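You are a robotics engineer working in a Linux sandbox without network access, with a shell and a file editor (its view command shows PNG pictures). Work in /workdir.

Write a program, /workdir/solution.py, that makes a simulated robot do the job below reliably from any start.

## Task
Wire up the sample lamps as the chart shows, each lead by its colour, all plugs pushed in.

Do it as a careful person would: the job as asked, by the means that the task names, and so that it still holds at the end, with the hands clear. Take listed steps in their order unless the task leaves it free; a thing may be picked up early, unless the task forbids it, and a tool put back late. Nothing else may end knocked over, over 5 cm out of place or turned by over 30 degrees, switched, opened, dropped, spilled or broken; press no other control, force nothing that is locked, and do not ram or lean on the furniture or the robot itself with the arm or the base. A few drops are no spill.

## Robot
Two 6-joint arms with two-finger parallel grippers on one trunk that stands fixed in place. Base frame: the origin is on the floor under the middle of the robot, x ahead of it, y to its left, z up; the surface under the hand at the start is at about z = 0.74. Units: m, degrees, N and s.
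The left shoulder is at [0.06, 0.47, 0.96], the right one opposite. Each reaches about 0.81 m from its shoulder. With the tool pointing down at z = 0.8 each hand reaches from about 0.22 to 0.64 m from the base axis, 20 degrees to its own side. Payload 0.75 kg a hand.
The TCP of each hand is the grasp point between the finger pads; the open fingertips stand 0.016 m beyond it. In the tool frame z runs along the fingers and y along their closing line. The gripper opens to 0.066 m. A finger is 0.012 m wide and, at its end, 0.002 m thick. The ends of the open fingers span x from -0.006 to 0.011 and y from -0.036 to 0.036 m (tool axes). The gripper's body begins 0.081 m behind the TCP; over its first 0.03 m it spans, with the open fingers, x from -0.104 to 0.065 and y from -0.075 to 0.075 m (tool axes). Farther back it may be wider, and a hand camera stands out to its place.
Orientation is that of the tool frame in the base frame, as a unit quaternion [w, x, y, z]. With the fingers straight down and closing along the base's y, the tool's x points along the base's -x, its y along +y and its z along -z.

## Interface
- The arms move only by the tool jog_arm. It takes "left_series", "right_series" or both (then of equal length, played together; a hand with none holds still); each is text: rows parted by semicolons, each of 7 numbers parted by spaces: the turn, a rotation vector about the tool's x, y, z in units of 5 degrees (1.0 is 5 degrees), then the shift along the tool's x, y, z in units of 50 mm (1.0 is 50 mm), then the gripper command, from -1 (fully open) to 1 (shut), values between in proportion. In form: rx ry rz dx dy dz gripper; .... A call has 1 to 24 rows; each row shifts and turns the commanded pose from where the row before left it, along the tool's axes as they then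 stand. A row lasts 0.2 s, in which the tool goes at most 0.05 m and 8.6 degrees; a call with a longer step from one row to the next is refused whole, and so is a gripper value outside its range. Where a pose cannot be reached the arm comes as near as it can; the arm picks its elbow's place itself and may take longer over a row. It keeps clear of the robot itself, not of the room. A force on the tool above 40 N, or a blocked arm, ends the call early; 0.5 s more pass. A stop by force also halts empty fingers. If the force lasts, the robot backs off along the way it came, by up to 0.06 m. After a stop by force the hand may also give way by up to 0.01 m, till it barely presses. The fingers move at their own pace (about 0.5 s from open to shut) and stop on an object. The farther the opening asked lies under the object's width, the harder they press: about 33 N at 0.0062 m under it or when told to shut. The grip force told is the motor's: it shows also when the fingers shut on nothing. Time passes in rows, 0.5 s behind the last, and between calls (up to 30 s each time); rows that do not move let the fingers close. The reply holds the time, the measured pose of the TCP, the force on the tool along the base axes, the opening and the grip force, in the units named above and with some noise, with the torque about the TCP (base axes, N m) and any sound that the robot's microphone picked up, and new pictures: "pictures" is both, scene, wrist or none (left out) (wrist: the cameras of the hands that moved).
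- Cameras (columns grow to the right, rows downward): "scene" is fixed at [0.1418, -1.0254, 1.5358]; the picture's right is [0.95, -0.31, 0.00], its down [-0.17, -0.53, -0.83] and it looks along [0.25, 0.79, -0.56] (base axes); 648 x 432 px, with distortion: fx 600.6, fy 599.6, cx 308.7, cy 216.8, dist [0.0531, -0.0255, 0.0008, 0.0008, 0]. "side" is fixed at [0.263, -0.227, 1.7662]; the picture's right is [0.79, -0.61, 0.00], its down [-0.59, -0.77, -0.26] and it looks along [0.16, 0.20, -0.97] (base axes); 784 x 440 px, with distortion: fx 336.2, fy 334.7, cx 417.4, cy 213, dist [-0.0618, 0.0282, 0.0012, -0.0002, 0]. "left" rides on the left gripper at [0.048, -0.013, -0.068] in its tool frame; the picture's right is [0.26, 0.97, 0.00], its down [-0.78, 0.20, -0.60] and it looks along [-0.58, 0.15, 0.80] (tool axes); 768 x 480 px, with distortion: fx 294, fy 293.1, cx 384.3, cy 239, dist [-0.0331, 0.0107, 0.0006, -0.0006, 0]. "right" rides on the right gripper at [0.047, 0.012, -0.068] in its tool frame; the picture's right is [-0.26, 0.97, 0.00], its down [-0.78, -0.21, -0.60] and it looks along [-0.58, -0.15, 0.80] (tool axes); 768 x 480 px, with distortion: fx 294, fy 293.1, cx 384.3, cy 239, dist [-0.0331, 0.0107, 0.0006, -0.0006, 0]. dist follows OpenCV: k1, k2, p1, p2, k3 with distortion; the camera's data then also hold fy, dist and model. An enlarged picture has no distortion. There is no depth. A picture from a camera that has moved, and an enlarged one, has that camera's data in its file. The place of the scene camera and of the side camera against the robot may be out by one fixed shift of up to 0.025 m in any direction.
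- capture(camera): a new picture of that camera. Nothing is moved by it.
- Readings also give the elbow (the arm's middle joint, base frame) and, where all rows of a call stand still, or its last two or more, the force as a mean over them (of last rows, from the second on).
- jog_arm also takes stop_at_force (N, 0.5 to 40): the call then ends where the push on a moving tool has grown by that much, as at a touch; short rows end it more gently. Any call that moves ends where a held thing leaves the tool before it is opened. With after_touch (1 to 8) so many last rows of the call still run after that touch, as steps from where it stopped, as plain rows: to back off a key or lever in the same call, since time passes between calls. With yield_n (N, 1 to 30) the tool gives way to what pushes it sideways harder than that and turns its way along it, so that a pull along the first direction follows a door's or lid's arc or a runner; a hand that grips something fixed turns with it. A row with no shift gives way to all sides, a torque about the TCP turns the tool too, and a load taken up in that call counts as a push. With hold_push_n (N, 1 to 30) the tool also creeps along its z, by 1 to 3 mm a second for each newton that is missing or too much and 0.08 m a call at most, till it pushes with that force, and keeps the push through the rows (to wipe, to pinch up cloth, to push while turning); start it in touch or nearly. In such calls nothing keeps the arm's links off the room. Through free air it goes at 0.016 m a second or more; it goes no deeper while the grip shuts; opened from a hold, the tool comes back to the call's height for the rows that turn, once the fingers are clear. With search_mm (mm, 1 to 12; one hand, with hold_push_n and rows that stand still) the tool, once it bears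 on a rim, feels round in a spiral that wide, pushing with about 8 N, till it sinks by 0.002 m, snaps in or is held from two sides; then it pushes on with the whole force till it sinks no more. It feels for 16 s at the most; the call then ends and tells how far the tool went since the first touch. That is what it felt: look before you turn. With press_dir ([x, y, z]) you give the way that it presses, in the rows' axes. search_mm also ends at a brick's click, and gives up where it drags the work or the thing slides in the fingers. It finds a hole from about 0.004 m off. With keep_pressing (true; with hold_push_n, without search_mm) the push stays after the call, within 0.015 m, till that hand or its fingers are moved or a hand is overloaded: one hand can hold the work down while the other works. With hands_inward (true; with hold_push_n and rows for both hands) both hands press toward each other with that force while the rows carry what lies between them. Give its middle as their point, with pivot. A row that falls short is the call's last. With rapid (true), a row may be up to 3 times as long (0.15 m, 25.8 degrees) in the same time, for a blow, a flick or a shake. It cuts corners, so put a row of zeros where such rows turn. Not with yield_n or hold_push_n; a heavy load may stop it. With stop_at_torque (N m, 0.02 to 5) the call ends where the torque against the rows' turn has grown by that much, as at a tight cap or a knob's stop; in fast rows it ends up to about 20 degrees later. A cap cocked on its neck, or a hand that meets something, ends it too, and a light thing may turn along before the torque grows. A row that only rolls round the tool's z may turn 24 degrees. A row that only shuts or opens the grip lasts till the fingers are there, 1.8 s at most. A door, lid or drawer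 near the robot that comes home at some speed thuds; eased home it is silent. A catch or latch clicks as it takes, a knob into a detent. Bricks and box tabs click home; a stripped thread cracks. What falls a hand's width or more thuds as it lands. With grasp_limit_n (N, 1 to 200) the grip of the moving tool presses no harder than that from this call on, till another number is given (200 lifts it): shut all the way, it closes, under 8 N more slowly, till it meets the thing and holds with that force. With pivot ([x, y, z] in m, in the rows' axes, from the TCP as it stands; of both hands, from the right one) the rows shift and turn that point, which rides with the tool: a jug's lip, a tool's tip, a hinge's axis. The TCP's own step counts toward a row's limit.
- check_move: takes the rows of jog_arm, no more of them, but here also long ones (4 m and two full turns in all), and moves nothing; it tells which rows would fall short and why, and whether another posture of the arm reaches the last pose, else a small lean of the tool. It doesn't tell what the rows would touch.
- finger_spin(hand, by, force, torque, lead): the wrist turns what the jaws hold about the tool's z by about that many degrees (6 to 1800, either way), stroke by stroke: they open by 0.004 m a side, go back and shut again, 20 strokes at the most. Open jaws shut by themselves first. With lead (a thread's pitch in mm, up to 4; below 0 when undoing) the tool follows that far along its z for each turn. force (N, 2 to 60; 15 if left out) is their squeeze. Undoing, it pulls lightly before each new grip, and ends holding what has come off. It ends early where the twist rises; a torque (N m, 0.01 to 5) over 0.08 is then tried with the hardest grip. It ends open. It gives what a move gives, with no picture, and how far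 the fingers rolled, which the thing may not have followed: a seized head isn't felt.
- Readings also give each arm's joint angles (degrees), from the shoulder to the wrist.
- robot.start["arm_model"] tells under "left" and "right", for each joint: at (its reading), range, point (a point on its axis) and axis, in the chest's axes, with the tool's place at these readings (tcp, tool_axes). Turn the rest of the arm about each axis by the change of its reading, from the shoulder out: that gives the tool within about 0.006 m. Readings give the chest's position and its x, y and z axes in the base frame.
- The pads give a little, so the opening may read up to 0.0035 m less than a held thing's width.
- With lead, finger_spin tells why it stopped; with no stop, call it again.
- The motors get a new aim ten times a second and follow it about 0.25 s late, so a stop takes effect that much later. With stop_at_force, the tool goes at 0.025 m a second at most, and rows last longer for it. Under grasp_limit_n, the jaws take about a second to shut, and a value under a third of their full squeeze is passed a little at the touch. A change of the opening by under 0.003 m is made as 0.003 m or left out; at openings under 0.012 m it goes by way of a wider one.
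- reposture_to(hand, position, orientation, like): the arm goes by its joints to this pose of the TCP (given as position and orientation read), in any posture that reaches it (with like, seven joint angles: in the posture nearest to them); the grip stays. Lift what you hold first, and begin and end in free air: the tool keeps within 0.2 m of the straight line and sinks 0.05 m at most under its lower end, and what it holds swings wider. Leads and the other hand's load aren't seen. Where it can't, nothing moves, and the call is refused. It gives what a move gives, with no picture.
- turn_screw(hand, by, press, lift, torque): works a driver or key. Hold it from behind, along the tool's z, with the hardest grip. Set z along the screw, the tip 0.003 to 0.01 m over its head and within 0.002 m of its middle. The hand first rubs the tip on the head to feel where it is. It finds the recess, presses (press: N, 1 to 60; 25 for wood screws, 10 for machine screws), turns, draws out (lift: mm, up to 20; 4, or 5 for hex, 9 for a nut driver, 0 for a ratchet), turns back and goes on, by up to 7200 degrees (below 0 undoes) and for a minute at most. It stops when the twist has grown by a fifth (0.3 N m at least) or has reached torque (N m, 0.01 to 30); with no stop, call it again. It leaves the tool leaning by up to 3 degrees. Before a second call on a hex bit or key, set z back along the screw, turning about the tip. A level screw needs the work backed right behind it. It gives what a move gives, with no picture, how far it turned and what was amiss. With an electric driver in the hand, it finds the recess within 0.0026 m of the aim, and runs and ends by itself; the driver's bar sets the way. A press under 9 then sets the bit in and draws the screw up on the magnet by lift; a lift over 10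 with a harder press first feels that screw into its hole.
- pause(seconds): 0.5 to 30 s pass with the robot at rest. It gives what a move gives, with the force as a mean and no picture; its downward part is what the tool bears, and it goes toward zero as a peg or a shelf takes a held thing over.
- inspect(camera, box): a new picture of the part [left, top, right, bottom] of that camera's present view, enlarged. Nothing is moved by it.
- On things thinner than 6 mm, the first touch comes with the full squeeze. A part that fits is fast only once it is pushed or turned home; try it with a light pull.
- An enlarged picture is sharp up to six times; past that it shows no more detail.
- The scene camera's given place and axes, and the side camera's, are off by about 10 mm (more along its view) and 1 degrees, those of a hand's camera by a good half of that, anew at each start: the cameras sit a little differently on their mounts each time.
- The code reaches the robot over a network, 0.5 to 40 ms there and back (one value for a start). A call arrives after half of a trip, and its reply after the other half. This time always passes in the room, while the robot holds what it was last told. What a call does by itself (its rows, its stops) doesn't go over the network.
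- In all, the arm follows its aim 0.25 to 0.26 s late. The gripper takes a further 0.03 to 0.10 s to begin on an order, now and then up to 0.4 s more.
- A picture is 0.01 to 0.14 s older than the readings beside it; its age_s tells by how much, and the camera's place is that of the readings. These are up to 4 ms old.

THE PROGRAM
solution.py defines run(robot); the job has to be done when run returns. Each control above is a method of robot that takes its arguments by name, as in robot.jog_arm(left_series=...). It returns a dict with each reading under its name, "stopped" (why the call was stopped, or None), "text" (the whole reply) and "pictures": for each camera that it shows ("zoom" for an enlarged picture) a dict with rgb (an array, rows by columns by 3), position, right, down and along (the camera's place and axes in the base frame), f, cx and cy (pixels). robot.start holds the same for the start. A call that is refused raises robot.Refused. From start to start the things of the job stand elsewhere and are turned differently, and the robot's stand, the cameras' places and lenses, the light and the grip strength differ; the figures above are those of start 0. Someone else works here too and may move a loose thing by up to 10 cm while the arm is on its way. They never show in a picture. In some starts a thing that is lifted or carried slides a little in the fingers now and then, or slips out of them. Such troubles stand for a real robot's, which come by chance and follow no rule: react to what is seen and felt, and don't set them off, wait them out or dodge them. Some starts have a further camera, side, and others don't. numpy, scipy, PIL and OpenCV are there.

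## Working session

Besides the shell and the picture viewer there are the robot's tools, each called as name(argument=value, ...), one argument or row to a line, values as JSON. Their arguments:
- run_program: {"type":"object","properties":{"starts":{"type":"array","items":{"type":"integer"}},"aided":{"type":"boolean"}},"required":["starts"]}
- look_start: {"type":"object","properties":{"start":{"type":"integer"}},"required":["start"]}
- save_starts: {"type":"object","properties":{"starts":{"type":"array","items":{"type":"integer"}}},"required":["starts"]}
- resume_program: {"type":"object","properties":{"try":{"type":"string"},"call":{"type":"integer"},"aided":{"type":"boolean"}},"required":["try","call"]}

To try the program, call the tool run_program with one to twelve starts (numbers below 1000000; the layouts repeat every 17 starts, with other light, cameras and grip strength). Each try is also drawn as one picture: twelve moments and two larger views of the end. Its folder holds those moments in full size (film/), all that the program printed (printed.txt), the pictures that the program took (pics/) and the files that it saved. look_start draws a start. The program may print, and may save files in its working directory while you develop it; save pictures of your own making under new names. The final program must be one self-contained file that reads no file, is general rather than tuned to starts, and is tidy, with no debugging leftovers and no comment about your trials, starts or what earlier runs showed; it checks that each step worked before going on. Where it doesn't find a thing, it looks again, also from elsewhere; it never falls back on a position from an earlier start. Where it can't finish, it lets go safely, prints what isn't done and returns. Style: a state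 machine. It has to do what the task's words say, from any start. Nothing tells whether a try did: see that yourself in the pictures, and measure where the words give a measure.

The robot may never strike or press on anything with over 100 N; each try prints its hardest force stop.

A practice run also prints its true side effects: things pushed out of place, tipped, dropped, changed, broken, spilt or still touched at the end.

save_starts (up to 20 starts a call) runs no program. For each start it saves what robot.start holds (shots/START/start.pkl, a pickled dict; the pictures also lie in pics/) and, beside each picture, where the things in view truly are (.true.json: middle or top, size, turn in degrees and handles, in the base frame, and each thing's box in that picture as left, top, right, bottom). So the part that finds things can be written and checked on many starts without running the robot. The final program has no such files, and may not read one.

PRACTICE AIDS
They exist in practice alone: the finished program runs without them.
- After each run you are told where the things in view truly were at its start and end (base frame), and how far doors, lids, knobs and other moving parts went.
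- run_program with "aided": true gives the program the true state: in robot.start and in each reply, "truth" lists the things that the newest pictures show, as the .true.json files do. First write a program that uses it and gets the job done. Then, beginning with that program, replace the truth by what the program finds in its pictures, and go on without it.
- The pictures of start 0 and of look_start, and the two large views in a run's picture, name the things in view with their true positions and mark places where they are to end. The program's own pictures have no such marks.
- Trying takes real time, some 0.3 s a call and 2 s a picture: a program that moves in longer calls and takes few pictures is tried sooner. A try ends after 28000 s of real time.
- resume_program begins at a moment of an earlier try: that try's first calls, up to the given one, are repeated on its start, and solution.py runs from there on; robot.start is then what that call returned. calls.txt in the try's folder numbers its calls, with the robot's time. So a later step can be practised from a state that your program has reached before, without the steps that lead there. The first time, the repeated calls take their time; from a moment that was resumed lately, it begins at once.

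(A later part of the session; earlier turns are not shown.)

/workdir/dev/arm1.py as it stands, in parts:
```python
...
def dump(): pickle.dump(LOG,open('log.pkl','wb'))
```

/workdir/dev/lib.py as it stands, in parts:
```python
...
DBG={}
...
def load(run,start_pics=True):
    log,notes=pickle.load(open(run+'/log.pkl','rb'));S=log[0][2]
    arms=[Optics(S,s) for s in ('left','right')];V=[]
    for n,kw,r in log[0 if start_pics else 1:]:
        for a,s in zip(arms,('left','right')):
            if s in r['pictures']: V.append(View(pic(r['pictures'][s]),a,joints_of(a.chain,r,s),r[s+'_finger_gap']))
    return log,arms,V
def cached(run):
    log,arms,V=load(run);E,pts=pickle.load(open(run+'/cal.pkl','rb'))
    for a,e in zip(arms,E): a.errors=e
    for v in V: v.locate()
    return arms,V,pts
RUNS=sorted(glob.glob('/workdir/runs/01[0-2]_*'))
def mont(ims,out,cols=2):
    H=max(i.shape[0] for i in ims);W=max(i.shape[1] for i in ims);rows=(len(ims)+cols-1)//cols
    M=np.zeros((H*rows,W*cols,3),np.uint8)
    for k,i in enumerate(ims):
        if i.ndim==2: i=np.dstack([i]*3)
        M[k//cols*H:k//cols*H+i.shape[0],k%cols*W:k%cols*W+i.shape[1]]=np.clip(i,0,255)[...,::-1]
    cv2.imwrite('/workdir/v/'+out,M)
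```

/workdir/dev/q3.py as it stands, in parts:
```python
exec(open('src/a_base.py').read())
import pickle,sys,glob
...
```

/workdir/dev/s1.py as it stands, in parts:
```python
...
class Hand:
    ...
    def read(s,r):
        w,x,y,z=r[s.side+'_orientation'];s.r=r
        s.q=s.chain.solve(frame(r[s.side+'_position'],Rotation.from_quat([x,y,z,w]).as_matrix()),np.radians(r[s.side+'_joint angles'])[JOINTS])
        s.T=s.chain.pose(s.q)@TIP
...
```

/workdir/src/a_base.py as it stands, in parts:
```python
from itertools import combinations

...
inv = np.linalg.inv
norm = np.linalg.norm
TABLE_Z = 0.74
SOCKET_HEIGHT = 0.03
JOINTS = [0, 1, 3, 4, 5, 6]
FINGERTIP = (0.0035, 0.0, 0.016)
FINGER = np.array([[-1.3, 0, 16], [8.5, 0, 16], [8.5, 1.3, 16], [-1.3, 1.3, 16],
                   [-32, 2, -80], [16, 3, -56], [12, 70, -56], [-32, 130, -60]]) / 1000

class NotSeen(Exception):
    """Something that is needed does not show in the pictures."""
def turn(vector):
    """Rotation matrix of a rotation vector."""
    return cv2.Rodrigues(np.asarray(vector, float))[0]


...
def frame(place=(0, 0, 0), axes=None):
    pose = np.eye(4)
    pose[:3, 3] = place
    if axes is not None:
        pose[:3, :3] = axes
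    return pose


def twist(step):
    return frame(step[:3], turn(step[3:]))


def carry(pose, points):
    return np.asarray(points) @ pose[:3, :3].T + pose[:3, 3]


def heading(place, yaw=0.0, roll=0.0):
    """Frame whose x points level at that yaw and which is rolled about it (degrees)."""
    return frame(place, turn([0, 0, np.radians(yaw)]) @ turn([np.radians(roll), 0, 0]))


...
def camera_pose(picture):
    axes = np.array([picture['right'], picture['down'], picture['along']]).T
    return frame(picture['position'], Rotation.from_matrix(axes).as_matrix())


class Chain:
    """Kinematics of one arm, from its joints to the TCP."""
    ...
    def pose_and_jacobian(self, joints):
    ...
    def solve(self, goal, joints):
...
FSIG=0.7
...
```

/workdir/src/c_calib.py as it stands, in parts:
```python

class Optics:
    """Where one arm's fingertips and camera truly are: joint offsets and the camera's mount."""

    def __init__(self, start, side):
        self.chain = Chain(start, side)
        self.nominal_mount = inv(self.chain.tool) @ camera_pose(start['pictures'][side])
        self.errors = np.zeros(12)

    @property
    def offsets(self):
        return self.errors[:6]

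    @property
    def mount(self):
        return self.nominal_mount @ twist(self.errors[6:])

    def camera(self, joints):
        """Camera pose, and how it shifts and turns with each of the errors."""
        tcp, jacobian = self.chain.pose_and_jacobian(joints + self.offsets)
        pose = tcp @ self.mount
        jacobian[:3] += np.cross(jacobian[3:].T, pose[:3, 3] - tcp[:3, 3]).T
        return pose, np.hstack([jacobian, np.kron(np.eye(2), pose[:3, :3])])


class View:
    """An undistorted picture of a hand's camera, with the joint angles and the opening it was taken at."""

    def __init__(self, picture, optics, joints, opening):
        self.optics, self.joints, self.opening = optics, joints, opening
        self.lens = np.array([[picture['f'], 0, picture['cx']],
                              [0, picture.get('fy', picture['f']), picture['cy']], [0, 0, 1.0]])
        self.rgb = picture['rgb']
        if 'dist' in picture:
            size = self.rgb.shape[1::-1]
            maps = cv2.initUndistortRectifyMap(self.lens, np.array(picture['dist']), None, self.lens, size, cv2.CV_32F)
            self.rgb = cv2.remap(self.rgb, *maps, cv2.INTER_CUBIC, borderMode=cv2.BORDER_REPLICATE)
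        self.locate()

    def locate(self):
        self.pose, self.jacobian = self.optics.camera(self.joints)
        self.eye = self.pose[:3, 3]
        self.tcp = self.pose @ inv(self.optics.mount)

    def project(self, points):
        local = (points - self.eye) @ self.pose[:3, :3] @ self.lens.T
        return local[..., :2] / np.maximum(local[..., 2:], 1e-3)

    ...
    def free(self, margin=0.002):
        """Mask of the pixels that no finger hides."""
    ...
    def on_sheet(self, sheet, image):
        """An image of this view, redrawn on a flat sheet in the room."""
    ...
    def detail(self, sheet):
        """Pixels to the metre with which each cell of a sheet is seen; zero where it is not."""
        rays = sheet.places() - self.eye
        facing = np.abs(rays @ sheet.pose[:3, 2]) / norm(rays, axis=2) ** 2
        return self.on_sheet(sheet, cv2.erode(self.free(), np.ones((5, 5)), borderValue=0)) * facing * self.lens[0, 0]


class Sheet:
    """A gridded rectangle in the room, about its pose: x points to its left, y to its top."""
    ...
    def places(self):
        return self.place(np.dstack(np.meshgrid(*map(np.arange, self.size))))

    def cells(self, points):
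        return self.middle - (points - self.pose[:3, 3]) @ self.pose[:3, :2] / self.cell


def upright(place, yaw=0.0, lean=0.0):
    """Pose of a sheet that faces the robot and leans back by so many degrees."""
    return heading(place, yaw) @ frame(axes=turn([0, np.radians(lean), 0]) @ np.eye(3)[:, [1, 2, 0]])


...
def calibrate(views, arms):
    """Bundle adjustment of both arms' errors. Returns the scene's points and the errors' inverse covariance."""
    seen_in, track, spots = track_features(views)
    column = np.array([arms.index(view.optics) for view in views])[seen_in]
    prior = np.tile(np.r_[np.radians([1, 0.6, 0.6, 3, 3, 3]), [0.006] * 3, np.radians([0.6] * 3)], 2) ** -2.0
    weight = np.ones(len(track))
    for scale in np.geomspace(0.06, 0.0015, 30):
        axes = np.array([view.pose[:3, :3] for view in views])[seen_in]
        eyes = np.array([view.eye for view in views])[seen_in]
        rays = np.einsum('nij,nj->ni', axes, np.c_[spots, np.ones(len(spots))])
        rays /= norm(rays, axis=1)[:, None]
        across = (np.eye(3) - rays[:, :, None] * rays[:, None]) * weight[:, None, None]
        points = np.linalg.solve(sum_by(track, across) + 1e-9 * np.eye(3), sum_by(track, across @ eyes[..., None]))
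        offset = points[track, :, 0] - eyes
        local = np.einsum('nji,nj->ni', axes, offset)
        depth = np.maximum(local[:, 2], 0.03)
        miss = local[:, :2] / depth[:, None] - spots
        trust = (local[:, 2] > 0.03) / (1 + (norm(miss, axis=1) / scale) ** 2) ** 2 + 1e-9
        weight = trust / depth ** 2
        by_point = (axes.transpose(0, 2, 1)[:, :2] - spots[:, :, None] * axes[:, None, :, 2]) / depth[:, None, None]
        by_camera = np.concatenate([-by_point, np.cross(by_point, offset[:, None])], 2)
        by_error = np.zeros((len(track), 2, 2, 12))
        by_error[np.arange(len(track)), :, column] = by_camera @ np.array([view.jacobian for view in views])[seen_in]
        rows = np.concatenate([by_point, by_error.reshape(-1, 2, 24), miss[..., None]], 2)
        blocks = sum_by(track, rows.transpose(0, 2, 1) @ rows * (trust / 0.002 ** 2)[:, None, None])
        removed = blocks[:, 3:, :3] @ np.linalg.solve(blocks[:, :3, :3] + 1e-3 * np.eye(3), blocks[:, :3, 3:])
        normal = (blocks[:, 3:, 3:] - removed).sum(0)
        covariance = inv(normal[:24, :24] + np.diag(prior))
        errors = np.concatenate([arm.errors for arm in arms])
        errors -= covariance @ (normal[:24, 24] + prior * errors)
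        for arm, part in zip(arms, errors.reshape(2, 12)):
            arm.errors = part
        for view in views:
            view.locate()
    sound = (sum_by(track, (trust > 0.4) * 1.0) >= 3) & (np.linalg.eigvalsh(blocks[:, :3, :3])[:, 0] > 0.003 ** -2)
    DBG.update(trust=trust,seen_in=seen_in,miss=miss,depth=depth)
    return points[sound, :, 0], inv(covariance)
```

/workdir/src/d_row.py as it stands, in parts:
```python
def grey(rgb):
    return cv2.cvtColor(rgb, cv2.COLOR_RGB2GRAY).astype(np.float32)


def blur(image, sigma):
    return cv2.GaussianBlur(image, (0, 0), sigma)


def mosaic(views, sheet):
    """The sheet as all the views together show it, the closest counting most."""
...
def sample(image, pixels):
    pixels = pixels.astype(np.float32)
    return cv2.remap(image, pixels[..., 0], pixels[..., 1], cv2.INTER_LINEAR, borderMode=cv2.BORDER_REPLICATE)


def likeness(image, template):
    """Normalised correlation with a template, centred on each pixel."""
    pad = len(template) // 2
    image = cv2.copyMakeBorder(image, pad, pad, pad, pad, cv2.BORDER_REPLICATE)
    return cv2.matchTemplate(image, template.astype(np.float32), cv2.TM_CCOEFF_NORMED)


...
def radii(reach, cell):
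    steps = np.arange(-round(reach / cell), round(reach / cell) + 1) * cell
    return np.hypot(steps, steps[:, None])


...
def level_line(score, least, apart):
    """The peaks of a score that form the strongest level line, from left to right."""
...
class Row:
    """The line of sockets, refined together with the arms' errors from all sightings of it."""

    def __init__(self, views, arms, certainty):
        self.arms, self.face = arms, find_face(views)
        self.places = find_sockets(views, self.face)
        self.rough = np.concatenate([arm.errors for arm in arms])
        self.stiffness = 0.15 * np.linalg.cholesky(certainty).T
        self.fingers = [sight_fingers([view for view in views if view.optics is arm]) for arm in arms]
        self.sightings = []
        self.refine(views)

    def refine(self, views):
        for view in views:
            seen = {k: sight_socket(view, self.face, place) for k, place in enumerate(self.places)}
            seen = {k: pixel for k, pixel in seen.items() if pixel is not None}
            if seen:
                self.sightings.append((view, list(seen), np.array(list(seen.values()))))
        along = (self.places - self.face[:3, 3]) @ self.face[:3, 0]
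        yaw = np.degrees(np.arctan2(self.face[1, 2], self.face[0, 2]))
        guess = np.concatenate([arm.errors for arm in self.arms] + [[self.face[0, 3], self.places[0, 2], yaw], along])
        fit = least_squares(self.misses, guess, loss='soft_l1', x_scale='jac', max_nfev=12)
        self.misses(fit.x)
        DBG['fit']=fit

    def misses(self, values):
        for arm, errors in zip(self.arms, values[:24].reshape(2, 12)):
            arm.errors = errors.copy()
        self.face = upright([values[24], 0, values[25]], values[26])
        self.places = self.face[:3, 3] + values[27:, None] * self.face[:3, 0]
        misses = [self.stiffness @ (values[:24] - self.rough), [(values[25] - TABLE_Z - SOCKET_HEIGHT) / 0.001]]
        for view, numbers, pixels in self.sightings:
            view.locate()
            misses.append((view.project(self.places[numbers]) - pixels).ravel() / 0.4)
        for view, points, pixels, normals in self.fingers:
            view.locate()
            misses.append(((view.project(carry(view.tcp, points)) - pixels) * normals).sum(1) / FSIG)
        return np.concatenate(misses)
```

```bash
cd /workdir && cat > src/e_chart.py <<'E'


def colour_shares(rgb):
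    """How much each pixel is of each lead colour; rgb is scaled so that the background is (1, 1, 1)."""
    hue, saturation, value = cv2.split(cv2.cvtColor(np.float32(rgb), cv2.COLOR_RGB2HSV))
    chroma = saturation * value
    shares = {'black': np.clip((0.66 - value) / 0.2, 0, 1) * np.clip((0.2 - chroma) / 0.1, 0, 1)}
    for colour, (low, high, least) in HUES.items():
        inside = (hue - low) % 360 < high - low
        shares[colour] = inside * np.clip((saturation - 0.15) / 0.35, 0, 1) * np.clip((chroma - least) / 0.15, 0, 1)
    return shares


def find_board(points, row):
    """Pose of the leaning plane above the row that holds the most points."""
    points = points[(points[:, 2] > TABLE_Z + 0.13) & (norm(points - row.face[:3, 3], axis=1) < 0.7)]
    if len(points) < 8:
        raise NotSeen('the chart')
    random, best = np.random.default_rng(0), np.zeros(len(points), bool)
    for _ in range(300):
        a, b, c = random.choice(points, 3, replace=False)
        normal = np.cross(b - a, c - a)
        best = max(best, np.abs((points - a) @ normal) < 0.004 * norm(normal), key=np.sum)
    middle = points[best].mean(0)
    normal = np.linalg.svd(points[best] - middle)[2][2]
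    normal *= np.sign(normal[0])
    return upright(middle, np.degrees(np.arctan2(normal[1], normal[0])), -np.degrees(np.arcsin(normal[2])))


def read_chart(views, points, row):
    """The lead colour for each socket that gets one. The chart's terminals run in the sockets' order."""
    sheet = Sheet(find_board(points, row), 1.1, 0.45, 0.001)
    chart = mosaic(views, sheet)
    ring = np.abs(radii(0.009, sheet.cell) - 0.0058) < 0.0011
    score = likeness(grey(chart), -blur(ring * 1.0, 1.2))
    terminals = level_line(score, 0.6, 8)
    best = np.sort(np.argsort(-score[terminals[:, 1], terminals[:, 0]])[:len(row.places)])
    if len(best) < len(row.places) or np.sum(score[terminals[:, 1], terminals[:, 0]] > 0.7) > len(row.places):
        raise NotSeen('as many terminals on the chart as sockets')
    wanted = {}
    for socket, (x, y) in enumerate(terminals[best]):
        below = chart[y + 21:y + 31, x - 14:x + 15]
        shares = colour_shares(below[:, 13:16] / np.median(below, (0, 1)))
        colour = max(shares, key=lambda name: shares[name].mean())
        if shares[colour].mean() > 0.4:
            wanted[socket] = colour
    if set(Counter(wanted.values()).values()) != {2}:
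        raise NotSeen('both ends of each wire on the chart')
    return wanted
E
cat > src/f_plug.py <<'E'


def ring_at(x, radius):
    angles = np.linspace(0, 2 * np.pi, 20, endpoint=False)
    return np.c_[np.full(20, x), radius * np.cos(angles), radius * np.sin(angles)]


def rounded_box(half, radius):
    bulges = np.array(list(product(range(3), repeat=3))[1:], float)
    corner = half - radius + radius * bulges / norm(bulges, axis=1)[:, None]
    return np.vstack([corner * signs for signs in product((1, -1), repeat=3)])


BODY = rounded_box(np.array([0.014, 0.007, 0.007]), 0.0015)
BOOT = np.vstack([ring_at(-0.014, 0.0042), ring_at(-0.025, 0.0029)])
CORD = np.vstack([ring_at(-0.025, 0.0026), ring_at(-0.038, 0.003)])


class Sight(View):
    """A view of the table in front of the row, sorted into the leads' colours."""

    def __init__(self, picture, optics, joints, opening, white):
        super().__init__(picture, optics, joints, opening)
        self.image = blur(np.float32(self.rgb / white), 0.7)
        self.clear = self.free(0.001)
        self.shares = colour_shares(self.image)

    def silhouette(self, pose, parts=(BODY, BOOT), project=None, shape=None):
        mask = np.zeros(shape or self.clear.shape, np.uint8)
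        for part in parts:
            corners = (project or self.project)(carry(pose, part))
            cv2.fillConvexPoly(mask, cv2.convexHull(np.int32(corners * 16)), 1, shift=4)
        return mask

    def outline(self, pose):
        """Points on the plug (its own frame) that form its outline here, and the outline's normals."""
        parts = BODY, BOOT, CORD
        corners = [np.float32(self.project(carry(pose, part))) for part in parts]
        orders = [cv2.convexHull(pixels, returnPoints=False).ravel() for pixels in corners]
        hulls = [pixels[order] for pixels, order in zip(corners, orders)]
        scale = self.lens[0, 0] / norm(pose[:3, 3] - self.eye)
        points, normals = [], []
        for k in (0, 1):
            loop = np.r_[orders[k], orders[k][0]]
            sides = np.diff(corners[k][loop], axis=0)
            way = np.r_[0, np.cumsum(norm(sides, axis=1))]
            stations = np.interp(np.arange(0, way[-1], 0.001 * scale), way, np.arange(len(loop)))
            side, part = stations.astype(int), stations[:, None] % 1
            along = parts[k][loop[side]] * (1 - part) + parts[k][loop[side + 1]] * part
            others = hulls[:k] + hulls[k + 1:]
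            shown = [all(cv2.pointPolygonTest(hull, tuple(pixel), True) < -0.0006 * scale for hull in others)
                     for pixel in self.project(carry(pose, along))]
            points.append(along[shown])
            normals.append((sides[side][:, ::-1] * [1, -1] / norm(sides[side], axis=1)[:, None])[shown])
        return np.vstack(points), np.vstack(normals), scale

    def edges(self, pose, colour, reach):
        """The unhidden outline points, their normals, and where along these the colour ends (metres)."""
        points, normals, scale = self.outline(pose)
        steps = np.arange(0, max(2.5, reach * scale) + 2, 0.5)
        steps = np.r_[-steps[:0:-1], steps]
        lines = self.project(carry(pose, points))[:, None] + steps[:, None] * normals[:, None]
        share, tone = sample(self.shares[colour], lines), sample(self.image, lines)
        edge = norm(tone[:, 6:-2] - tone[:, 2:-6], axis=2) * np.clip(share[:, :-8] - share[:, 8:], 0, 1)
        strength, steps = edge.max(1), steps[4:-4]
        top = np.maximum(edge - 0.6 * strength[:, None], 0) * (np.abs(steps - steps[edge.argmax(1), None]) < 2.5)
        ends = np.where(strength > 0.03, top @ steps / (top.sum(1) + 1e-9) / scale, np.inf)
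        middle = lines[:, lines.shape[1] // 2]
        shown = (sample(self.clear, middle[None])[0] > 0) & np.all((middle > 4) & (middle < np.subtract(self.clear.shape[::-1], 5)), 1)
        return points[shown], normals[shown] / scale, ends[shown], 0.0002 + 0.3 / scale


class Plug:
    """A plug's pose (x toward its pin), fitted to its outline in one or more sights."""

    def __init__(self, colour, sights, guess, spread, reach=0.004):
        self.colour, change = colour, np.zeros(6)
        prior = np.r_[np.array(spread[:3]) / 1000, np.radians(spread[3:])] ** -2.0
        for reach in np.geomspace(reach, 0.0007, 6):
            found = [sight.edges(guess @ twist(change), colour, reach) for sight in sights]
            ends = np.concatenate([edges[2] for edges in found])
            noise = np.concatenate([np.full(len(edges[2]), edges[3]) for edges in found])
            seen = np.isfinite(ends)

            def across(trial):
                pose = guess @ twist(trial)
                return np.concatenate([(sight.project(carry(pose, points)) * normals).sum(1)
                                       for sight, (points, normals, *_) in zip(sights, found)])

            target = across(change) + np.where(seen, ends, 0)
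            for _ in range(3):
                miss = across(change) - target
                jacobian = np.array([(across(change + 1e-5 * step) - target - miss) / 1e-5 for step in np.eye(6)])
                weight = seen / (1 + (miss / (0.25 * reach + noise / 2)) ** 2) / (2 * noise) ** 2
                change = change - np.linalg.solve(jacobian * weight @ jacobian.T + np.diag(prior),
                                                  jacobian @ (weight * miss) + prior * change)
        self.pose, self.change = guess @ twist(change), change
        self.fit = np.sum(seen & (np.abs(miss) < 1.5 * noise)) / max(len(seen), 40)
        DBG['edges']=found

    @property
    def place(self):
        return self.pose[:3, 3]

    @property
    def yaw(self):
        return np.degrees(np.arctan2(self.pose[1, 0], self.pose[0, 0]))


def table_sheet(face, cell=0.001):
    """The stretch of table in front of the row, at the height of a lying plug's middle."""
    pose = face @ frame([0, 0.007 - SOCKET_HEIGHT, -0.003 - 0.18], turn([np.pi / 2, 0, 0]))
    return Sheet(pose, 1.3, 0.36, cell)


def best_match(sight, sheet, mask, spot):
    """Score, pose and silhouette of the lying plug that best explains a colour mask near a cell."""
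    def to_window(points):
        drop = (sheet.pose[2, 3] - sight.eye[2]) / (points[:, 2:] - sight.eye[2])
        return sheet.cells(sight.eye + (points - sight.eye) * drop) - spot + 45

    window, best = cv2.getRectSubPix(mask, (115, 115), tuple(map(float, spot))), (-np.inf,)
    for yaw in range(0, 360, 10):
        plug = sight.silhouette(heading(sheet.place(spot), yaw), (BODY, BOOT, CORD), to_window, (91, 91))
        halo = cv2.dilate(plug, np.ones((7, 7))) - plug
        score = cv2.matchTemplate(window, np.float32(plug - 0.6 * halo) / plug.sum(), cv2.TM_CCORR)
        _, top, _, corner = cv2.minMaxLoc(score)
        best = max(best, (top, yaw, corner))
    return best[0], heading(sheet.place(spot + best[2] - 12), best[1])


def find_lying(sight, face, colours, seated):
    """The plugs of these colours that lie on the table in a sight; seated plugs' poses are left out."""
    sheet, plugs = table_sheet(face), []
    clear = sight.clear.copy()
    for pose in seated:
        clear &= 1 - sight.silhouette(pose @ np.diag([1.1, 1.15, 1.15, 1]))
    for colour in colours:
        share = sight.shares[colour] * clear
        mask = sight.on_sheet(sheet, share)
        cores = cv2.distanceTransform(np.uint8(mask > 0.5), cv2.DIST_L2, 3)
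        for _ in range(6):
            bulk = blur(np.minimum(cores, 7) ** 2, 4)
            if cores.max() < 4.5:
                break
            spot = np.array(cv2.minMaxLoc(bulk * (cores >= 4.5))[3])
            score, pose = best_match(sight, sheet, mask, spot)
            cv2.circle(cores, tuple(map(int, spot)), 8, 0, -1)
            if score > 0.5:
                plug = Plug(colour, [sight], pose, LYING_SPREAD)
                plug.score=score
                if plug.fit > 0.5 and all(norm(plug.place - other.place) > 0.011 for other in plugs):
                    plugs.append(plug)
                    cores *= 1 - sight.on_sheet(sheet, sight.silhouette(plug.pose))
    return plugs
E
python3 - <<'E'
s=open('src/a_base.py').read()
s=s.replace("from itertools import combinations","from collections import Counter\nfrom itertools import combinations, product")
s=s.replace("SOCKET_HEIGHT = 0.03\n","""SOCKET_HEIGHT = 0.03
HUES = {'red': (-25, 13, 0.08), 'orange': (13, 39, 0.08), 'yellow': (39, 80, 0.08),
        'green': (80, 180, 0.06), 'blue': (180, 245, 0.3), 'purple': (245, 320, 0.08)}
LYING_SPREAD = (6, 6, 0.7, 3, 2, 15)
""")
open('src/a_base.py','w').write(s)
E
cat >> dev/lib.py <<'E'
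def table_white(views,face):
    sheet=table_sheet(face,0.005);near=(sheet.places()[...,0]>face[0,3]-0.2)&(np.abs(sheet.places()[...,1])<0.4)
    return np.median(np.vstack([v.on_sheet(sheet,v.rgb)[near&(v.detail(sheet)>300)] for v in views]),0)
def to_sight(v,white):
    p=dict(rgb=v.rgb,f=v.lens[0,0],fy=v.lens[1,1],cx=v.lens[0,2],cy=v.lens[1,2]);return Sight(p,v.optics,v.joints,v.opening,white)
def draw(s,plugs,im=None):
    im=s.rgb.copy() if im is None else im
    for p in plugs:
        P=s.outline(p.pose)[0]
        for u in s.project(carry(p.pose,P)): cv2.circle(im,tuple(np.int32(np.round(u))),0,(255,255,255),-1)
    return im
def truth(k):
    T={}
    for c in ('scene','left','right','side'):
        for t in json.load(open(f'/workdir/shots/{k}/pics/000_{c}.true.json'))['things']:
            if 'plug' in t['name']: T[tuple(t['centre'])]=t
    return list(T.values())
E
cat > dev/q7.py <<'E'
exec(open('/workdir/dev/lib.py').read())
class R: pass
ims=[];ALL=[]
for run in RUNS[:int(sys.argv[1])]:
    arms,V,pts=cached(run);R.face,R.places=pickle.load(open(run+'/row.pkl','rb'))
    w=read_chart(V,pts,R);t=time.time();T=truth(int(run[-3:])%17);E=[];found=[]
    W={a:table_white([v for v in V if v.optics is a],R.face) for a in arms}
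    for i in (0,1,2,5,8,12,15,18):
        s=to_sight(V[i],W[V[i].optics]);P=find_lying(s,R.face,set(w.values()),[])
        if run==RUNS[0] and i in (0,8,15,18): ims.append(draw(s,P)[::-1,::-1])
        for p in P:
            found.append(p)
            c=[t for t in T if t['name'].startswith(p.colour)];d=[norm(p.place-t['centre']) for t in c]
            if c and min(d)<0.02 or len(c)==2:
                t=c[np.argmin(d)];e=np.r_[(p.place-t['centre'])*1000,(p.yaw-t['yaw']-90+180)%360-180];E.append(e)
                if norm(e[:2])>8 or abs(e[3])>6: print('  bad',i,p.colour,e,p.fit,p.score)
    U=[]
    for p in found:
        if all(norm(p.place-u.place)>0.01 for u in U): U.append(p)
    E=np.array(E);print(run[-3:],''.join(w.get(k,'-')[:2] for k in range(15)),len(U),len(found),'mean',E.mean(0),'sd',E.std(0),'fit',np.percentile([p.fit for p in found],[0,10,50]),'black',np.percentile([p.fit for p in found if p.colour=='black'],[0,50]))
mont(ims,'m1.png',2)
E
time python3 dev/q7.py 17
```

```text
Traceback (most recent call last):
  File "/workdir/dev/q7.py", line 9, in <module>
    s=to_sight(V[i],W[V[i].optics]);P=find_lying(s,R.face,set(w.values()),[])
                                      ~~~~~~~~~~^^^^^^^^^^^^^^^^^^^^^^^^^^^^^
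  File "/workdir/src/f_plug.py", line 147, in find_lying
    score, pose = best_match(sight, sheet, mask, spot)
                  ~~~~~~~~~~^^^^^^^^^^^^^^^^^^^^^^^^^^
  File "/workdir/src/f_plug.py", line 126, in best_match
    score = cv2.matchTemplate(window, np.float32(plug - 0.6 * halo) / plug.sum(), cv2.TM_CCORR)
cv2.error: OpenCV(4.12.0) /io/opencv/modules/imgproc/src/templmatch.cpp:1168: error: (-215:Assertion failed) (depth == CV_8U || depth == CV_32F) && type == _templ.type() && _img.dims() <= 2 in function 'matchTemplate'


real	0m1.664s
user	0m1.791s
sys	0m0.203s
```

View /workdir/v/m1.png

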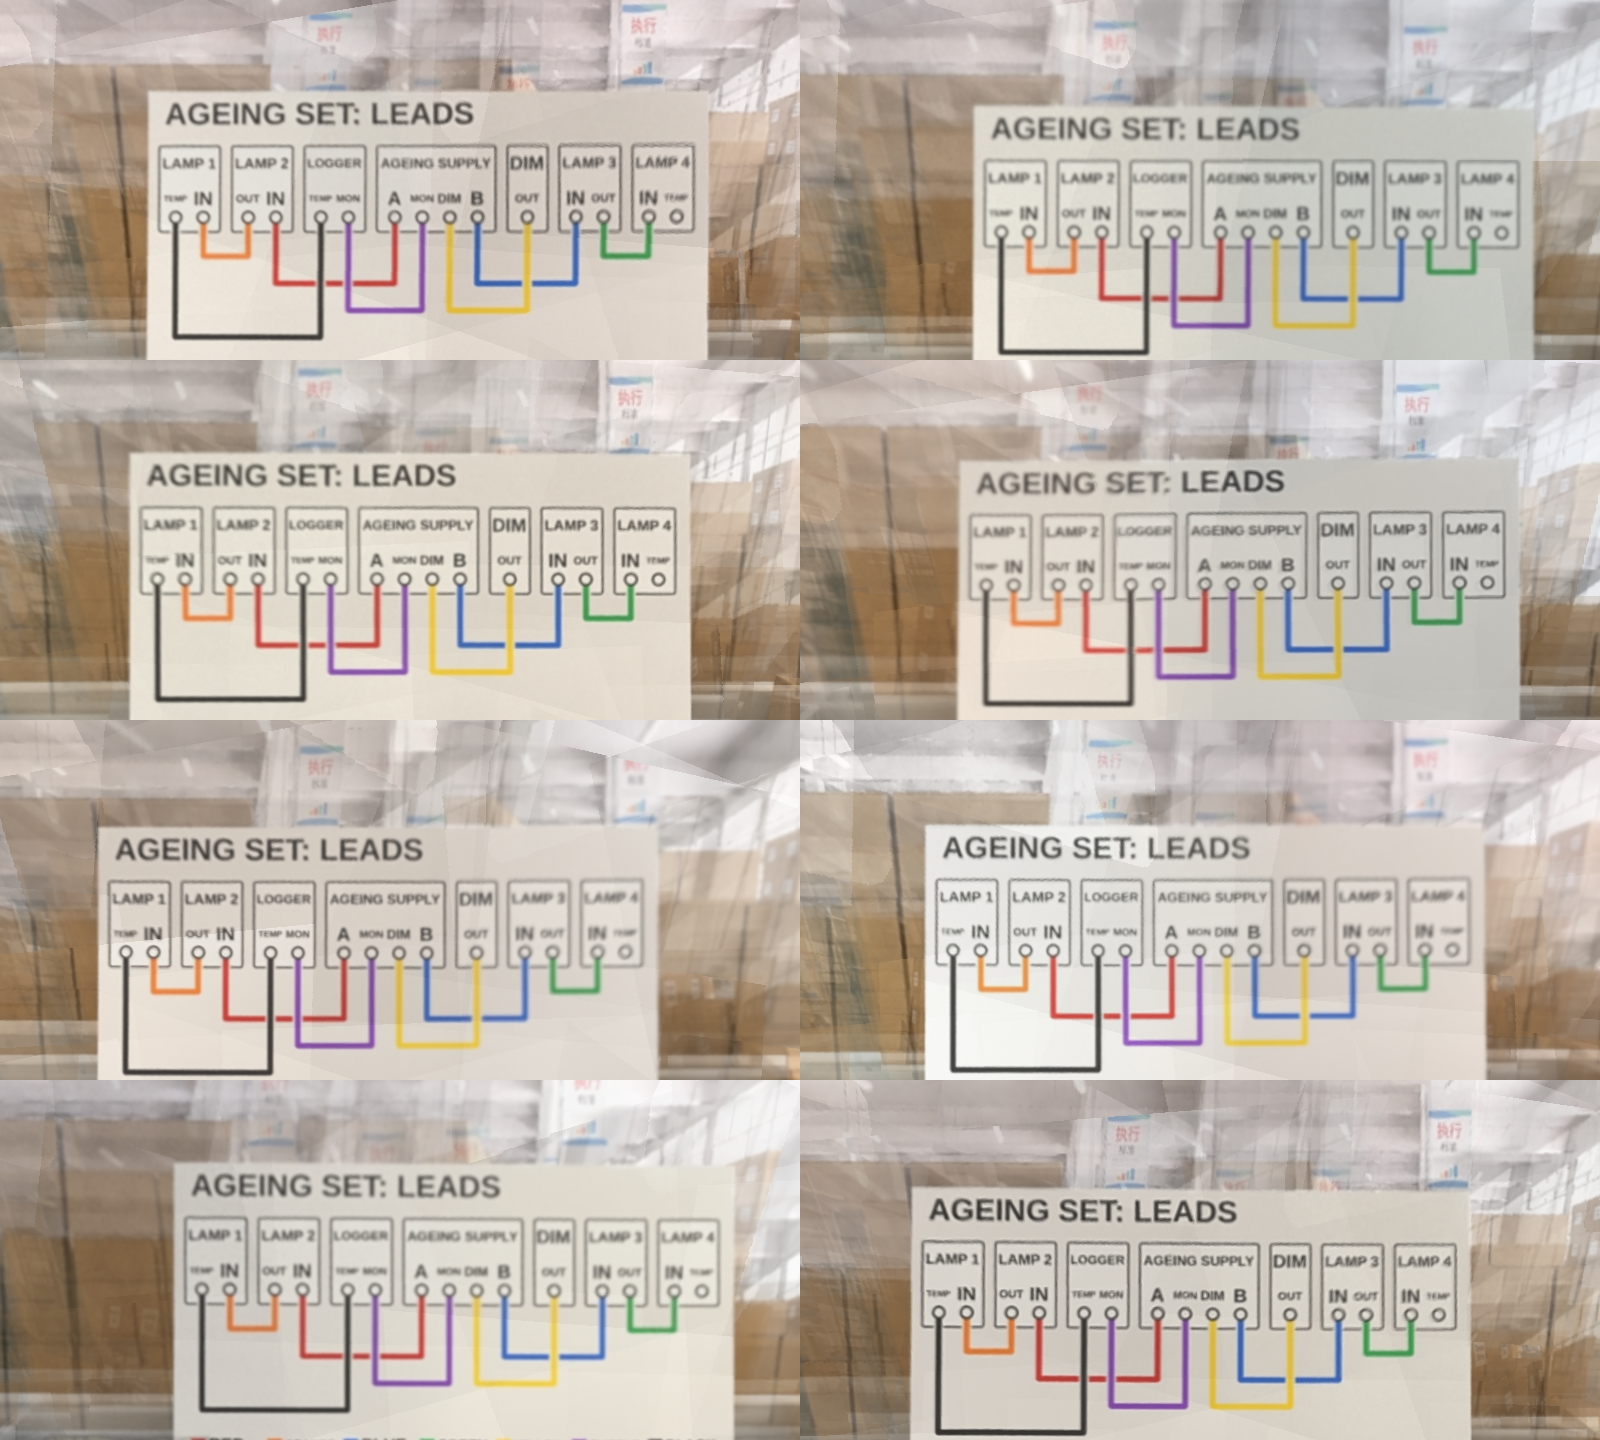

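```bash
cd /workdir && sed -i 's|np.float32(plug - 0.6 \* halo) / plug.sum()|np.float32((plug - 0.6 * halo) / plug.sum())|' src/f_plug.py && time python3 dev/q7.py 17 2>&1 | cut -c1-200 | tail -60
```

```text
  bad 5 red [  2.27  -2.41   0.9  179.25] 0.7878787878787878 0.7094261050224304
108 blororreblpurepuyeblyeblgrgr- 14 61 mean [ 1.87 -3.39  0.97  3.71] sd [ 1.23  0.95  0.2  26.18] fit [0.73 0.79 0.96] black [0.73 0.94]
  bad 15 blue [  -4.56   -2.2    -0.2  -179.95] 0.7769230769230769 0.7147403955459595
109 blororreblpurepuyeblyeblgrgr- 14 48 mean [-5.32 -2.5  -0.22 -5.11] sd [ 0.67  0.69  0.22 27.66] fit [0.78 0.9  0.96] black [0.91 0.93]
110 blororreblpurepuyeblyeblgrgr- 15 59 mean [1.25 2.37 0.46 0.47] sd [1.39 0.84 0.24 0.77] fit [0.53 0.82 0.95] black [0.53 0.83]
  bad 0 blue [   3.95    3.47   -1.11 -176.16] 0.7391304347826086 0.6356903910636902
  bad 15 blue [   4.4     3.01   -0.97 -175.54] 0.75 0.5640624761581421
  bad 18 yellow [ 7.59  3.41 -1.01 -0.36] 0.9657534246575342 0.8421134352684021
  bad 18 yellow [ 7.52  3.01 -1.84  0.9 ] 0.9747899159663865 0.8740440607070923
111 blororreblpurepuyeblyeblgrgr- 15 59 mean [ 4.22  2.95 -1.03 -7.68] sd [ 1.9   0.67  0.32 38.11] fit [0.52 0.76 0.95] black [0.52 0.86]
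  bad 2 orange [ 6.76 -5.62 -0.54 -0.6 ] 1.0 0.8862292766571045
  bad 5 red [  4.65  -5.55  -0.67 177.55] 0.6883116883116883 0.5284210443496704
  bad 5 orange [ 6.95 -5.73 -0.45  0.07] 0.9423076923076923 0.8679404854774475
  bad 5 orange [ 6.22 -5.27 -0.48 -0.05] 0.9519230769230769 0.8698543310165405
  bad 8 orange [ 6.89 -5.47 -0.21 -1.53] 0.9809523809523809 0.8507378101348877
112 blororreblpurepuyeblyeblgrgr- 14 52 mean [ 2.16 -4.99 -0.76  2.99] sd [ 2.85  0.73  0.26 26.63] fit [0.69 0.9  0.96] black [0.73 0.95]
  bad 0 green [  1.92  -2.13   0.69 178.95] 0.8064516129032258 0.507138192653656
113 blororreblpurepuyeblyeblgrgr- 15 60 mean [ 3.86 -3.    0.44  3.4 ] sd [ 1.49  0.54  0.26 27.43] fit [0.55 0.78 0.95] black [0.55 0.78]
  bad 0 orange [-7.52  3.6   1.9   0.3 ] 0.9145299145299145 0.8583953976631165
  bad 2 orange [-7.87  2.99  1.9  -0.01] 0.9797979797979798 0.8850212097167969
  bad 5 red [  -5.18    3.24    1.74 -179.39] 0.7252747252747253 0.5523078441619873
  bad 8 orange [-8.1   2.38  2.26  1.36] 0.9417040358744395 0.8903310894966125
114 blororreblpurepuyeblyeblgrgr- 15 60 mean [-3.86  3.15  1.63 -3.65] sd [ 2.29  0.68  0.26 26.81] fit [0.54 0.84 0.96] black [0.54 0.87]
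  bad 0 red [  7.15   0.45   0.78 179.56] 0.782608695652174 0.5425407886505127
115 blororreblpurepuyeblyeblgrgr- 14 52 mean [6.85 0.61 0.73 4.56] sd [ 0.55  0.5   0.19 29.59] fit [0.74 0.8  0.94] black [0.75 0.91]
  bad 0 red [ 5.1   6.7  -0.55  0.69] 0.978021978021978 0.8326806426048279
  bad 0 blue [ 9.23  5.96 -1.15  1.79] 0.9342105263157895 0.8337356448173523
  bad 0 blue [ 8.59  5.64 -0.87  0.93] 0.9441624365482234 0.8396729230880737
  bad 1 red [ 4.02  7.79 -0.42  1.46] 0.9615384615384616 0.8621965646743774
  bad 1 red [ 4.97  8.01 -0.32  1.68] 0.9701492537313433 0.8518846035003662
  bad 1 green [ 9.74  7.08 -0.6   0.41] 0.941747572815534 0.8143161535263062
  bad 1 green [ 8.91  6.97 -0.5   0.33] 0.9607843137254902 0.8348684310913086
  bad 1 yellow [11.57  6.86 -0.56 -0.14] 0.9826086956521739 0.871263861656189
  bad 1 yellow [11.58  6.97 -0.54 -0.76] 0.970873786407767 0.8720925450325012
  bad 1 blue [ 7.69  7.08 -0.57  0.82] 0.9826086956521739 0.8389792442321777
  bad 1 blue [ 7.93  7.24 -0.49  1.65] 0.963302752293578 0.8739397525787354
  bad 5 red [ 3.84  7.32 -0.66  0.76] 0.9875776397515528 0.8474056720733643
  bad 8 red [ 4.72  7.23 -0.58  0.65] 0.9894736842105263 0.856092095375061
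  bad 8 red [ 3.63  7.15 -0.5   1.6 ] 1.0 0.8424792289733887
  bad 8 blue [ 8.58  5.65 -1.11  1.34] 0.9411764705882353 0.8312113881111145
  bad 8 blue [ 9.28  6.3  -0.85  1.69] 0.958041958041958 0.6581712365150452
  bad 12 green [ 8.95  6.65 -0.55  0.5 ] 0.9492753623188406 0.8711088299751282
  bad 12 green [ 9.87  6.98 -0.49  1.31] 0.984375 0.8653947114944458
  bad 12 yellow [11.42  6.9  -0.29 -0.11] 0.9805825242718447 0.8595683574676514
  bad 12 yellow [11.47  6.63 -0.34  0.07] 0.9716981132075472 0.8461501002311707
  bad 12 blue [ 7.5   7.01 -0.95  1.64] 0.953125 0.8649513125419617
  bad 12 blue [ 7.69  7.08 -0.6   1.99] 0.9871794871794872 0.9075455665588379
  bad 15 green [ 9.29  6.93 -0.62  0.78] 0.93 0.8098610043525696
  bad 15 green [ 8.67  6.92 -0.5   0.57] 0.9603960396039604 0.8463957905769348
  bad 15 yellow [10.99  6.88 -0.47 -0.23] 0.989010989010989 0.8749552369117737
  bad 15 blue [ 7.52  7.21 -0.59  1.39] 0.9491525423728814 0.8861513137817383
  bad 18 green [10.59  7.38 -0.84  0.61] 0.9784172661870504 0.8158168196678162
  bad 18 green [ 9.56  6.8  -0.79 -0.66] 0.8983050847457628 0.8200576305389404
  bad 18 yellow [12.41  7.14 -0.71 -0.6 ] 0.9757575757575757 0.8509113788604736
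  bad 18 blue [ 8.32  7.19 -0.72  0.9 ] 0.9615384615384616 0.8367236852645874
  bad 18 blue [ 8.    6.88 -0.64 -0.11] 0.9338842975206612 0.8102868795394897
116 blororreblpurepuyeblyeblgrgr- 15 54 mean [ 6.71  6.81 -0.56  0.86] sd [3.91 0.5  0.23 0.77] fit [0.51 0.85 0.96] black [0.51 0.83]
117 blororreblpurepuyeblyeblgrgr- 14 51 mean [-4.15  1.31  0.17  0.08] sd [1.14 0.6  0.19 0.77] fit [0.74 0.91 0.97] black [0.89 0.97]
  bad 18 yellow [ -0.5   -2.48  -0.72 169.52] 0.5851063829787234 0.5103135108947754
118 blororreblpurepuyeblyeblgrgr- 14 42 mean [-0.92 -2.74  0.04  4.92] sd [ 0.66  0.63  0.34 30.58] fit [0.59 0.86 0.97] black [0.62 0.87]
real	1m19.775s
user	1m21.147s
sys	0m3.214s
```

```bash
cd /workdir && python3 - <<'E'
s=open('src/c_calib.py').read()
a=s.index('class Optics');b=s.index('class View:')
s=s[:a]+'''class Optics:
    """Where an arm's hand and camera truly are, given its errors: of the joints, the camera's mount and the base."""

    SPREAD = np.r_[np.radians([1, 0.5, 0.5, 3, 3, 3]), [0.006] * 3, np.radians([0.6] * 3),
                   [0.006, 0.006, BZ], np.radians([BT, BT, 0.01])]

    def __init__(self, start, side):
        self.chain = Chain(start, side)
        self.nominal_mount = inv(self.chain.tool) @ camera_pose(start['pictures'][side])
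        self.correct(np.zeros(len(self.SPREAD)))

    def correct(self, errors):
        self.errors, self.offsets = errors.copy(), errors[:6].copy()
        self.mount = self.nominal_mount @ twist(errors[6:12])
        shoulder = frame(self.chain.points[0])
        self.base = shoulder @ twist(errors[12:]) @ inv(shoulder)

    def camera(self, joints):
        """Camera pose, and how it shifts and turns with each of the errors."""
        tcp, by_joint = self.chain.pose_and_jacobian(joints + self.offsets)
        pose = tcp @ self.mount
        by_joint[:3] += np.cross(by_joint[3:].T, pose[:3, 3] - tcp[:3, 3]).T
        by_base = np.eye(6)
        by_base[:3, 3:] = np.cross(np.eye(3), pose[:3, 3] - self.chain.points[0]).T
        return self.base @ pose, np.hstack([by_joint, np.kron(np.eye(2), pose[:3, :3]), by_base])


def all_errors(arms):
    return np.concatenate([arm.errors for arm in arms])


def correct_all(arms, errors, views):
    for arm, part in zip(arms, errors.reshape(len(arms), -1)):
        arm.correct(part)
    for view in views:
        view.locate()


'''+s[b:]
s=s.replace("prior = np.tile(np.r_[np.radians([1, 0.6, 0.6, 3, 3, 3]), [0.006] * 3, np.radians([0.6] * 3)], 2) ** -2.0","prior = np.tile(Optics.SPREAD, 2) ** -2.0")
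s=s.replace("(len(track), 2, 2, 12)","(len(track), 2, 2, len(Optics.SPREAD))").replace("by_error.reshape(-1, 2, 24)","by_error.reshape(-1, 2, len(prior))")
a=s.index("        covariance = inv(normal");b=s.index("    sound = ")
s=s[:a]+'''        certainty, errors = normal[:-1, :-1] + np.diag(prior), all_errors(arms)
        correct_all(arms, errors - np.linalg.solve(certainty, normal[:-1, -1] + prior * errors), views)
'''+s[b:]
s=s.replace("inv(covariance)","certainty")
open('src/c_calib.py','w').write(s)
s=open('src/d_row.py').read()
s=s.replace("np.concatenate([arm.errors for arm in arms])","all_errors(arms)")
s=s.replace("guess = np.concatenate([arm.errors for arm in self.arms] + [[self.face[0, 3], self.places[0, 2], yaw], along])","guess = np.r_[all_errors(self.arms), self.face[0, 3], self.places[0, 2], yaw, along]")
a=s.index("    def misses")
s=s[:a]+'''    def misses(self, values):
        errors, (depth, height, yaw), along = np.split(values, [len(self.rough), len(self.rough) + 3])
        correct_all(self.arms, errors, {view for view, *_ in self.sightings + self.fingers})
        self.face = upright([depth, 0, height], yaw)
        self.places = self.face[:3, 3] + along[:, None] * self.face[:3, 0]
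        misses = [self.stiffness @ (errors - self.rough), [(height - TABLE_Z - SOCKET_HEIGHT) / 0.001]]
        for view, numbers, pixels in self.sightings:
            misses.append((view.project(self.places[numbers]) - pixels).ravel() / 0.4)
        for view, points, pixels, normals in self.fingers:
            misses.append(((view.project(carry(view.tcp, points)) - pixels) * normals).sum(1) / FSIG)
        return np.concatenate(misses)
'''
s=s.replace("self.stiffness = 0.15 * np.linalg.cholesky(certainty).T","self.stiffness = np.linalg.cholesky(0.1 * certainty + np.diag(np.tile(Optics.SPREAD, 2) ** -2.0)).T")
open('src/d_row.py','w').write(s)
s=open('src/a_base.py').read()
s+="BZ=0.004;BT=0.5\n"
open('src/a_base.py','w').write(s)
s=open('dev/lib.py').read()
s=s.replace("a.errors=e","a.correct(e)");open('dev/lib.py','w').write(s)
E
cat > dev/q4.py <<'E'
exec(open('/workdir/dev/lib.py').read())
U=np.r_[[57.3]*6,[1000]*3,[57.3]*3,[1000]*3,[57.3]*3];FR=[];EE=[]
for run in RUNS[:int(sys.argv[1])]:
    log,arms,V=load(run);t=time.time()
    pts,H=calibrate(V,arms);med=np.median(norm(DBG["miss"],axis=1))*294
    t1=time.time();R=Row(V,arms,H);f=DBG['fit'].fun;s=f[37:-12]*0.4
    print(run[-3:],len(pts),f'med {med:.2f} n',len(R.places),f'rms {np.sqrt(np.mean(s**2)):.2f} max {np.abs(s).max():.1f} prior {norm(f[:36]):.1f}',DBG['fit'].x[36:39]*[1000,1000,1],'span',norm(R.places[0]-R.places[-1]).round(4),*[(a.errors*U)[[1,2,12,13,14,15,16]] for a in arms])
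    FR.append(f[-12:]*FSIG);EE+=[a.errors*U for a in arms]
    pickle.dump(([a.errors for a in arms],pts),open(run+'/cal.pkl','wb'));pickle.dump((R.face,R.places),open(run+'/row.pkl','wb'))
print(np.mean(FR,0),np.std(FR,0),np.std(EE,0),np.sqrt(np.diag(inv(H)))[:18]*U,sep='\n')
E
python3 dev/q4.py 17
```

```text
102 144 med 0.31 n 15 rms 0.10 max 0.3 prior 1.9 [513.02 770.14  -0.67] span 0.7241 [-0.3  -0.3   0.89 -0.   -0.91 -0.08  0.33] [-0.33  0.31 -0.98  0.   -1.31 -0.16 -0.04]
103 122 med 0.33 n 15 rms 0.15 max 0.4 prior 2.8 [510.53 769.97  -0.13] span 0.7237 [ 0.21 -0.11  2.17 -1.07  0.15 -0.21 -0.17] [-0.   -0.39 -2.4   0.33 -0.14 -0.09  0.17]
104 119 med 0.32 n 15 rms 0.09 max 0.3 prior 1.5 [506.18 769.99  -0.17] span 0.7231 [ 0.18 -0.26 -1.75 -0.87  0.46  0.16  0.11] [-0.03  0.35  1.75  0.94 -0.28 -0.04 -0.15]
105 222 med 0.30 n 15 rms 0.11 max 0.3 prior 2.4 [507.15 769.81  -0.27] span 0.7239 [-0.05  0.09  1.62 -1.38 -0.52 -0.09 -0.04] [ 0.38  0.03 -1.6   1.45  1.89 -0.21 -0.12]
106 175 med 0.29 n 15 rms 0.14 max 0.4 prior 3.0 [511.96 770.06   0.04] span 0.7241 [ 0.17  0.06  1.46  0.06 -0.37 -0.19 -0.1 ] [ 0.   -0.49 -1.36 -0.14 -0.87 -0.12  0.17]
107 137 med 0.31 n 15 rms 0.15 max 0.6 prior 2.3 [509.09 770.04  -0.63] span 0.7244 [ 0.04 -0.45 -3.41 -0.61 -0.74  0.17  0.13] [ 0.35 -0.2   3.44  0.63 -0.01  0.15 -0.07]
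108 194 med 0.29 n 15 rms 0.13 max 0.4 prior 3.2 [512.05 770.62  -0.34] span 0.7244 [-0.11  0.02  1.24 -1.23 -1.76 -0.08 -0.19] [-0.63  0.14 -1.05  1.5   0.12 -0.61  0.37]
109 109 med 0.34 n 15 rms 0.13 max 0.4 prior 4.2 [502.7  769.97  -0.47] span 0.7241 [ 0.36  0.26  1.52  1.67  0.19 -0.29 -0.54] [ 0.17 -0.52 -2.63 -1.98  0.23  0.2   0.43]
110 135 med 0.30 n 15 rms 0.16 max 0.6 prior 2.8 [509.95 770.04   0.2 ] span 0.7229 [-0.26  0.4  -0.25 -0.28 -0.34  0.31 -0.18] [-0.08 -0.3   0.01 -0.06 -0.3   0.23  0.28]
111 117 med 0.28 n 15 rms 0.13 max 0.4 prior 2.1 [512.45 769.95   0.32] span 0.7236 [ 0.07  0.29  0.16  2.64  0.2  -0.06 -0.23] [-0.21  0.1  -0.1  -2.52  0.5   0.22  0.14]
112 96 med 0.36 n 15 rms 0.12 max 0.4 prior 2.3 [510.07 769.63  -0.5 ] span 0.7248 [ 0.18 -0.7  -0.05  1.97  0.07 -0.31  0.32] [ 0.13  0.52  0.27 -1.97  0.5  -0.14 -0.37]
113 125 med 0.26 n 15 rms 0.09 max 0.3 prior 1.6 [512.57 770.04  -0.48] span 0.7231 [ 0.42 -0.2  -0.93  1.48  0.33 -0.23 -0.23] [-0.23 -0.01  0.91 -1.51 -0.91  0.22  0.29]
114 143 med 0.28 n 15 rms 0.11 max 0.3 prior 2.3 [506.33 770.14   0.24] span 0.7241 [-0.06  0.44  1.41 -2.16  1.16  0.06 -0.03] [-0.18 -0.8  -1.43  1.98 -3.45 -0.05  0.28]
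115 169 med 0.27 n 15 rms 0.12 max 0.6 prior 1.8 [565.84 769.81  -0.11] span 0.724 [-0.16 -0.5   1.42  0.22 -1.31 -0.07  0.26] [ 0.12  0.02 -1.22 -0.17 -0.15 -0.07 -0.1 ]
116 163 med 0.33 n 15 rms 0.10 max 0.4 prior 2.6 [513.07 769.99   0.82] span 0.724 [-0.42  0.49  1.76  2.45 -0.    0.09  0.1 ] [ 0.22 -0.01 -1.79 -2.34  0.23  0.35 -0.12]
117 89 med 0.31 n 15 rms 0.14 max 0.5 prior 2.4 [505.33 769.9    0.3 ] span 0.7239 [-0.32  0.06  2.46  1.19 -0.52 -0.18  0.33] [ 0.55 -0.02 -1.19 -1.34  0.35  0.12 -0.37]
118 126 med 0.32 n 15 rms 0.13 max 0.4 prior 1.9 [558.77 770.03  -0.25] span 0.7247 [ 0.12 -0.27  1.46 -0.97 -0.5  -0.07  0.01] [ 0.01 -0.03 -1.41  1.13  0.04 -0.23  0.04]
[-0.54  0.34 -0.25 -0.39  0.08 -0.15 -0.33 -0.01 -0.06 -0.78  0.03 -0.22]
[0.28 0.24 0.16 0.23 0.28 0.16 0.31 0.35 0.2  0.27 0.26 0.26]
[0.66 0.26 0.34 2.37 1.38 2.05 3.64 4.26 7.01 0.5  0.29 0.34 1.63 1.43 0.89 0.2  0.24 0.  ]
[0.42 0.17 0.09 0.03 0.04 0.59 0.68 0.54 0.27 0.08 0.35 0.47 5.45 4.28 3.49 0.26 0.36 0.01]
```

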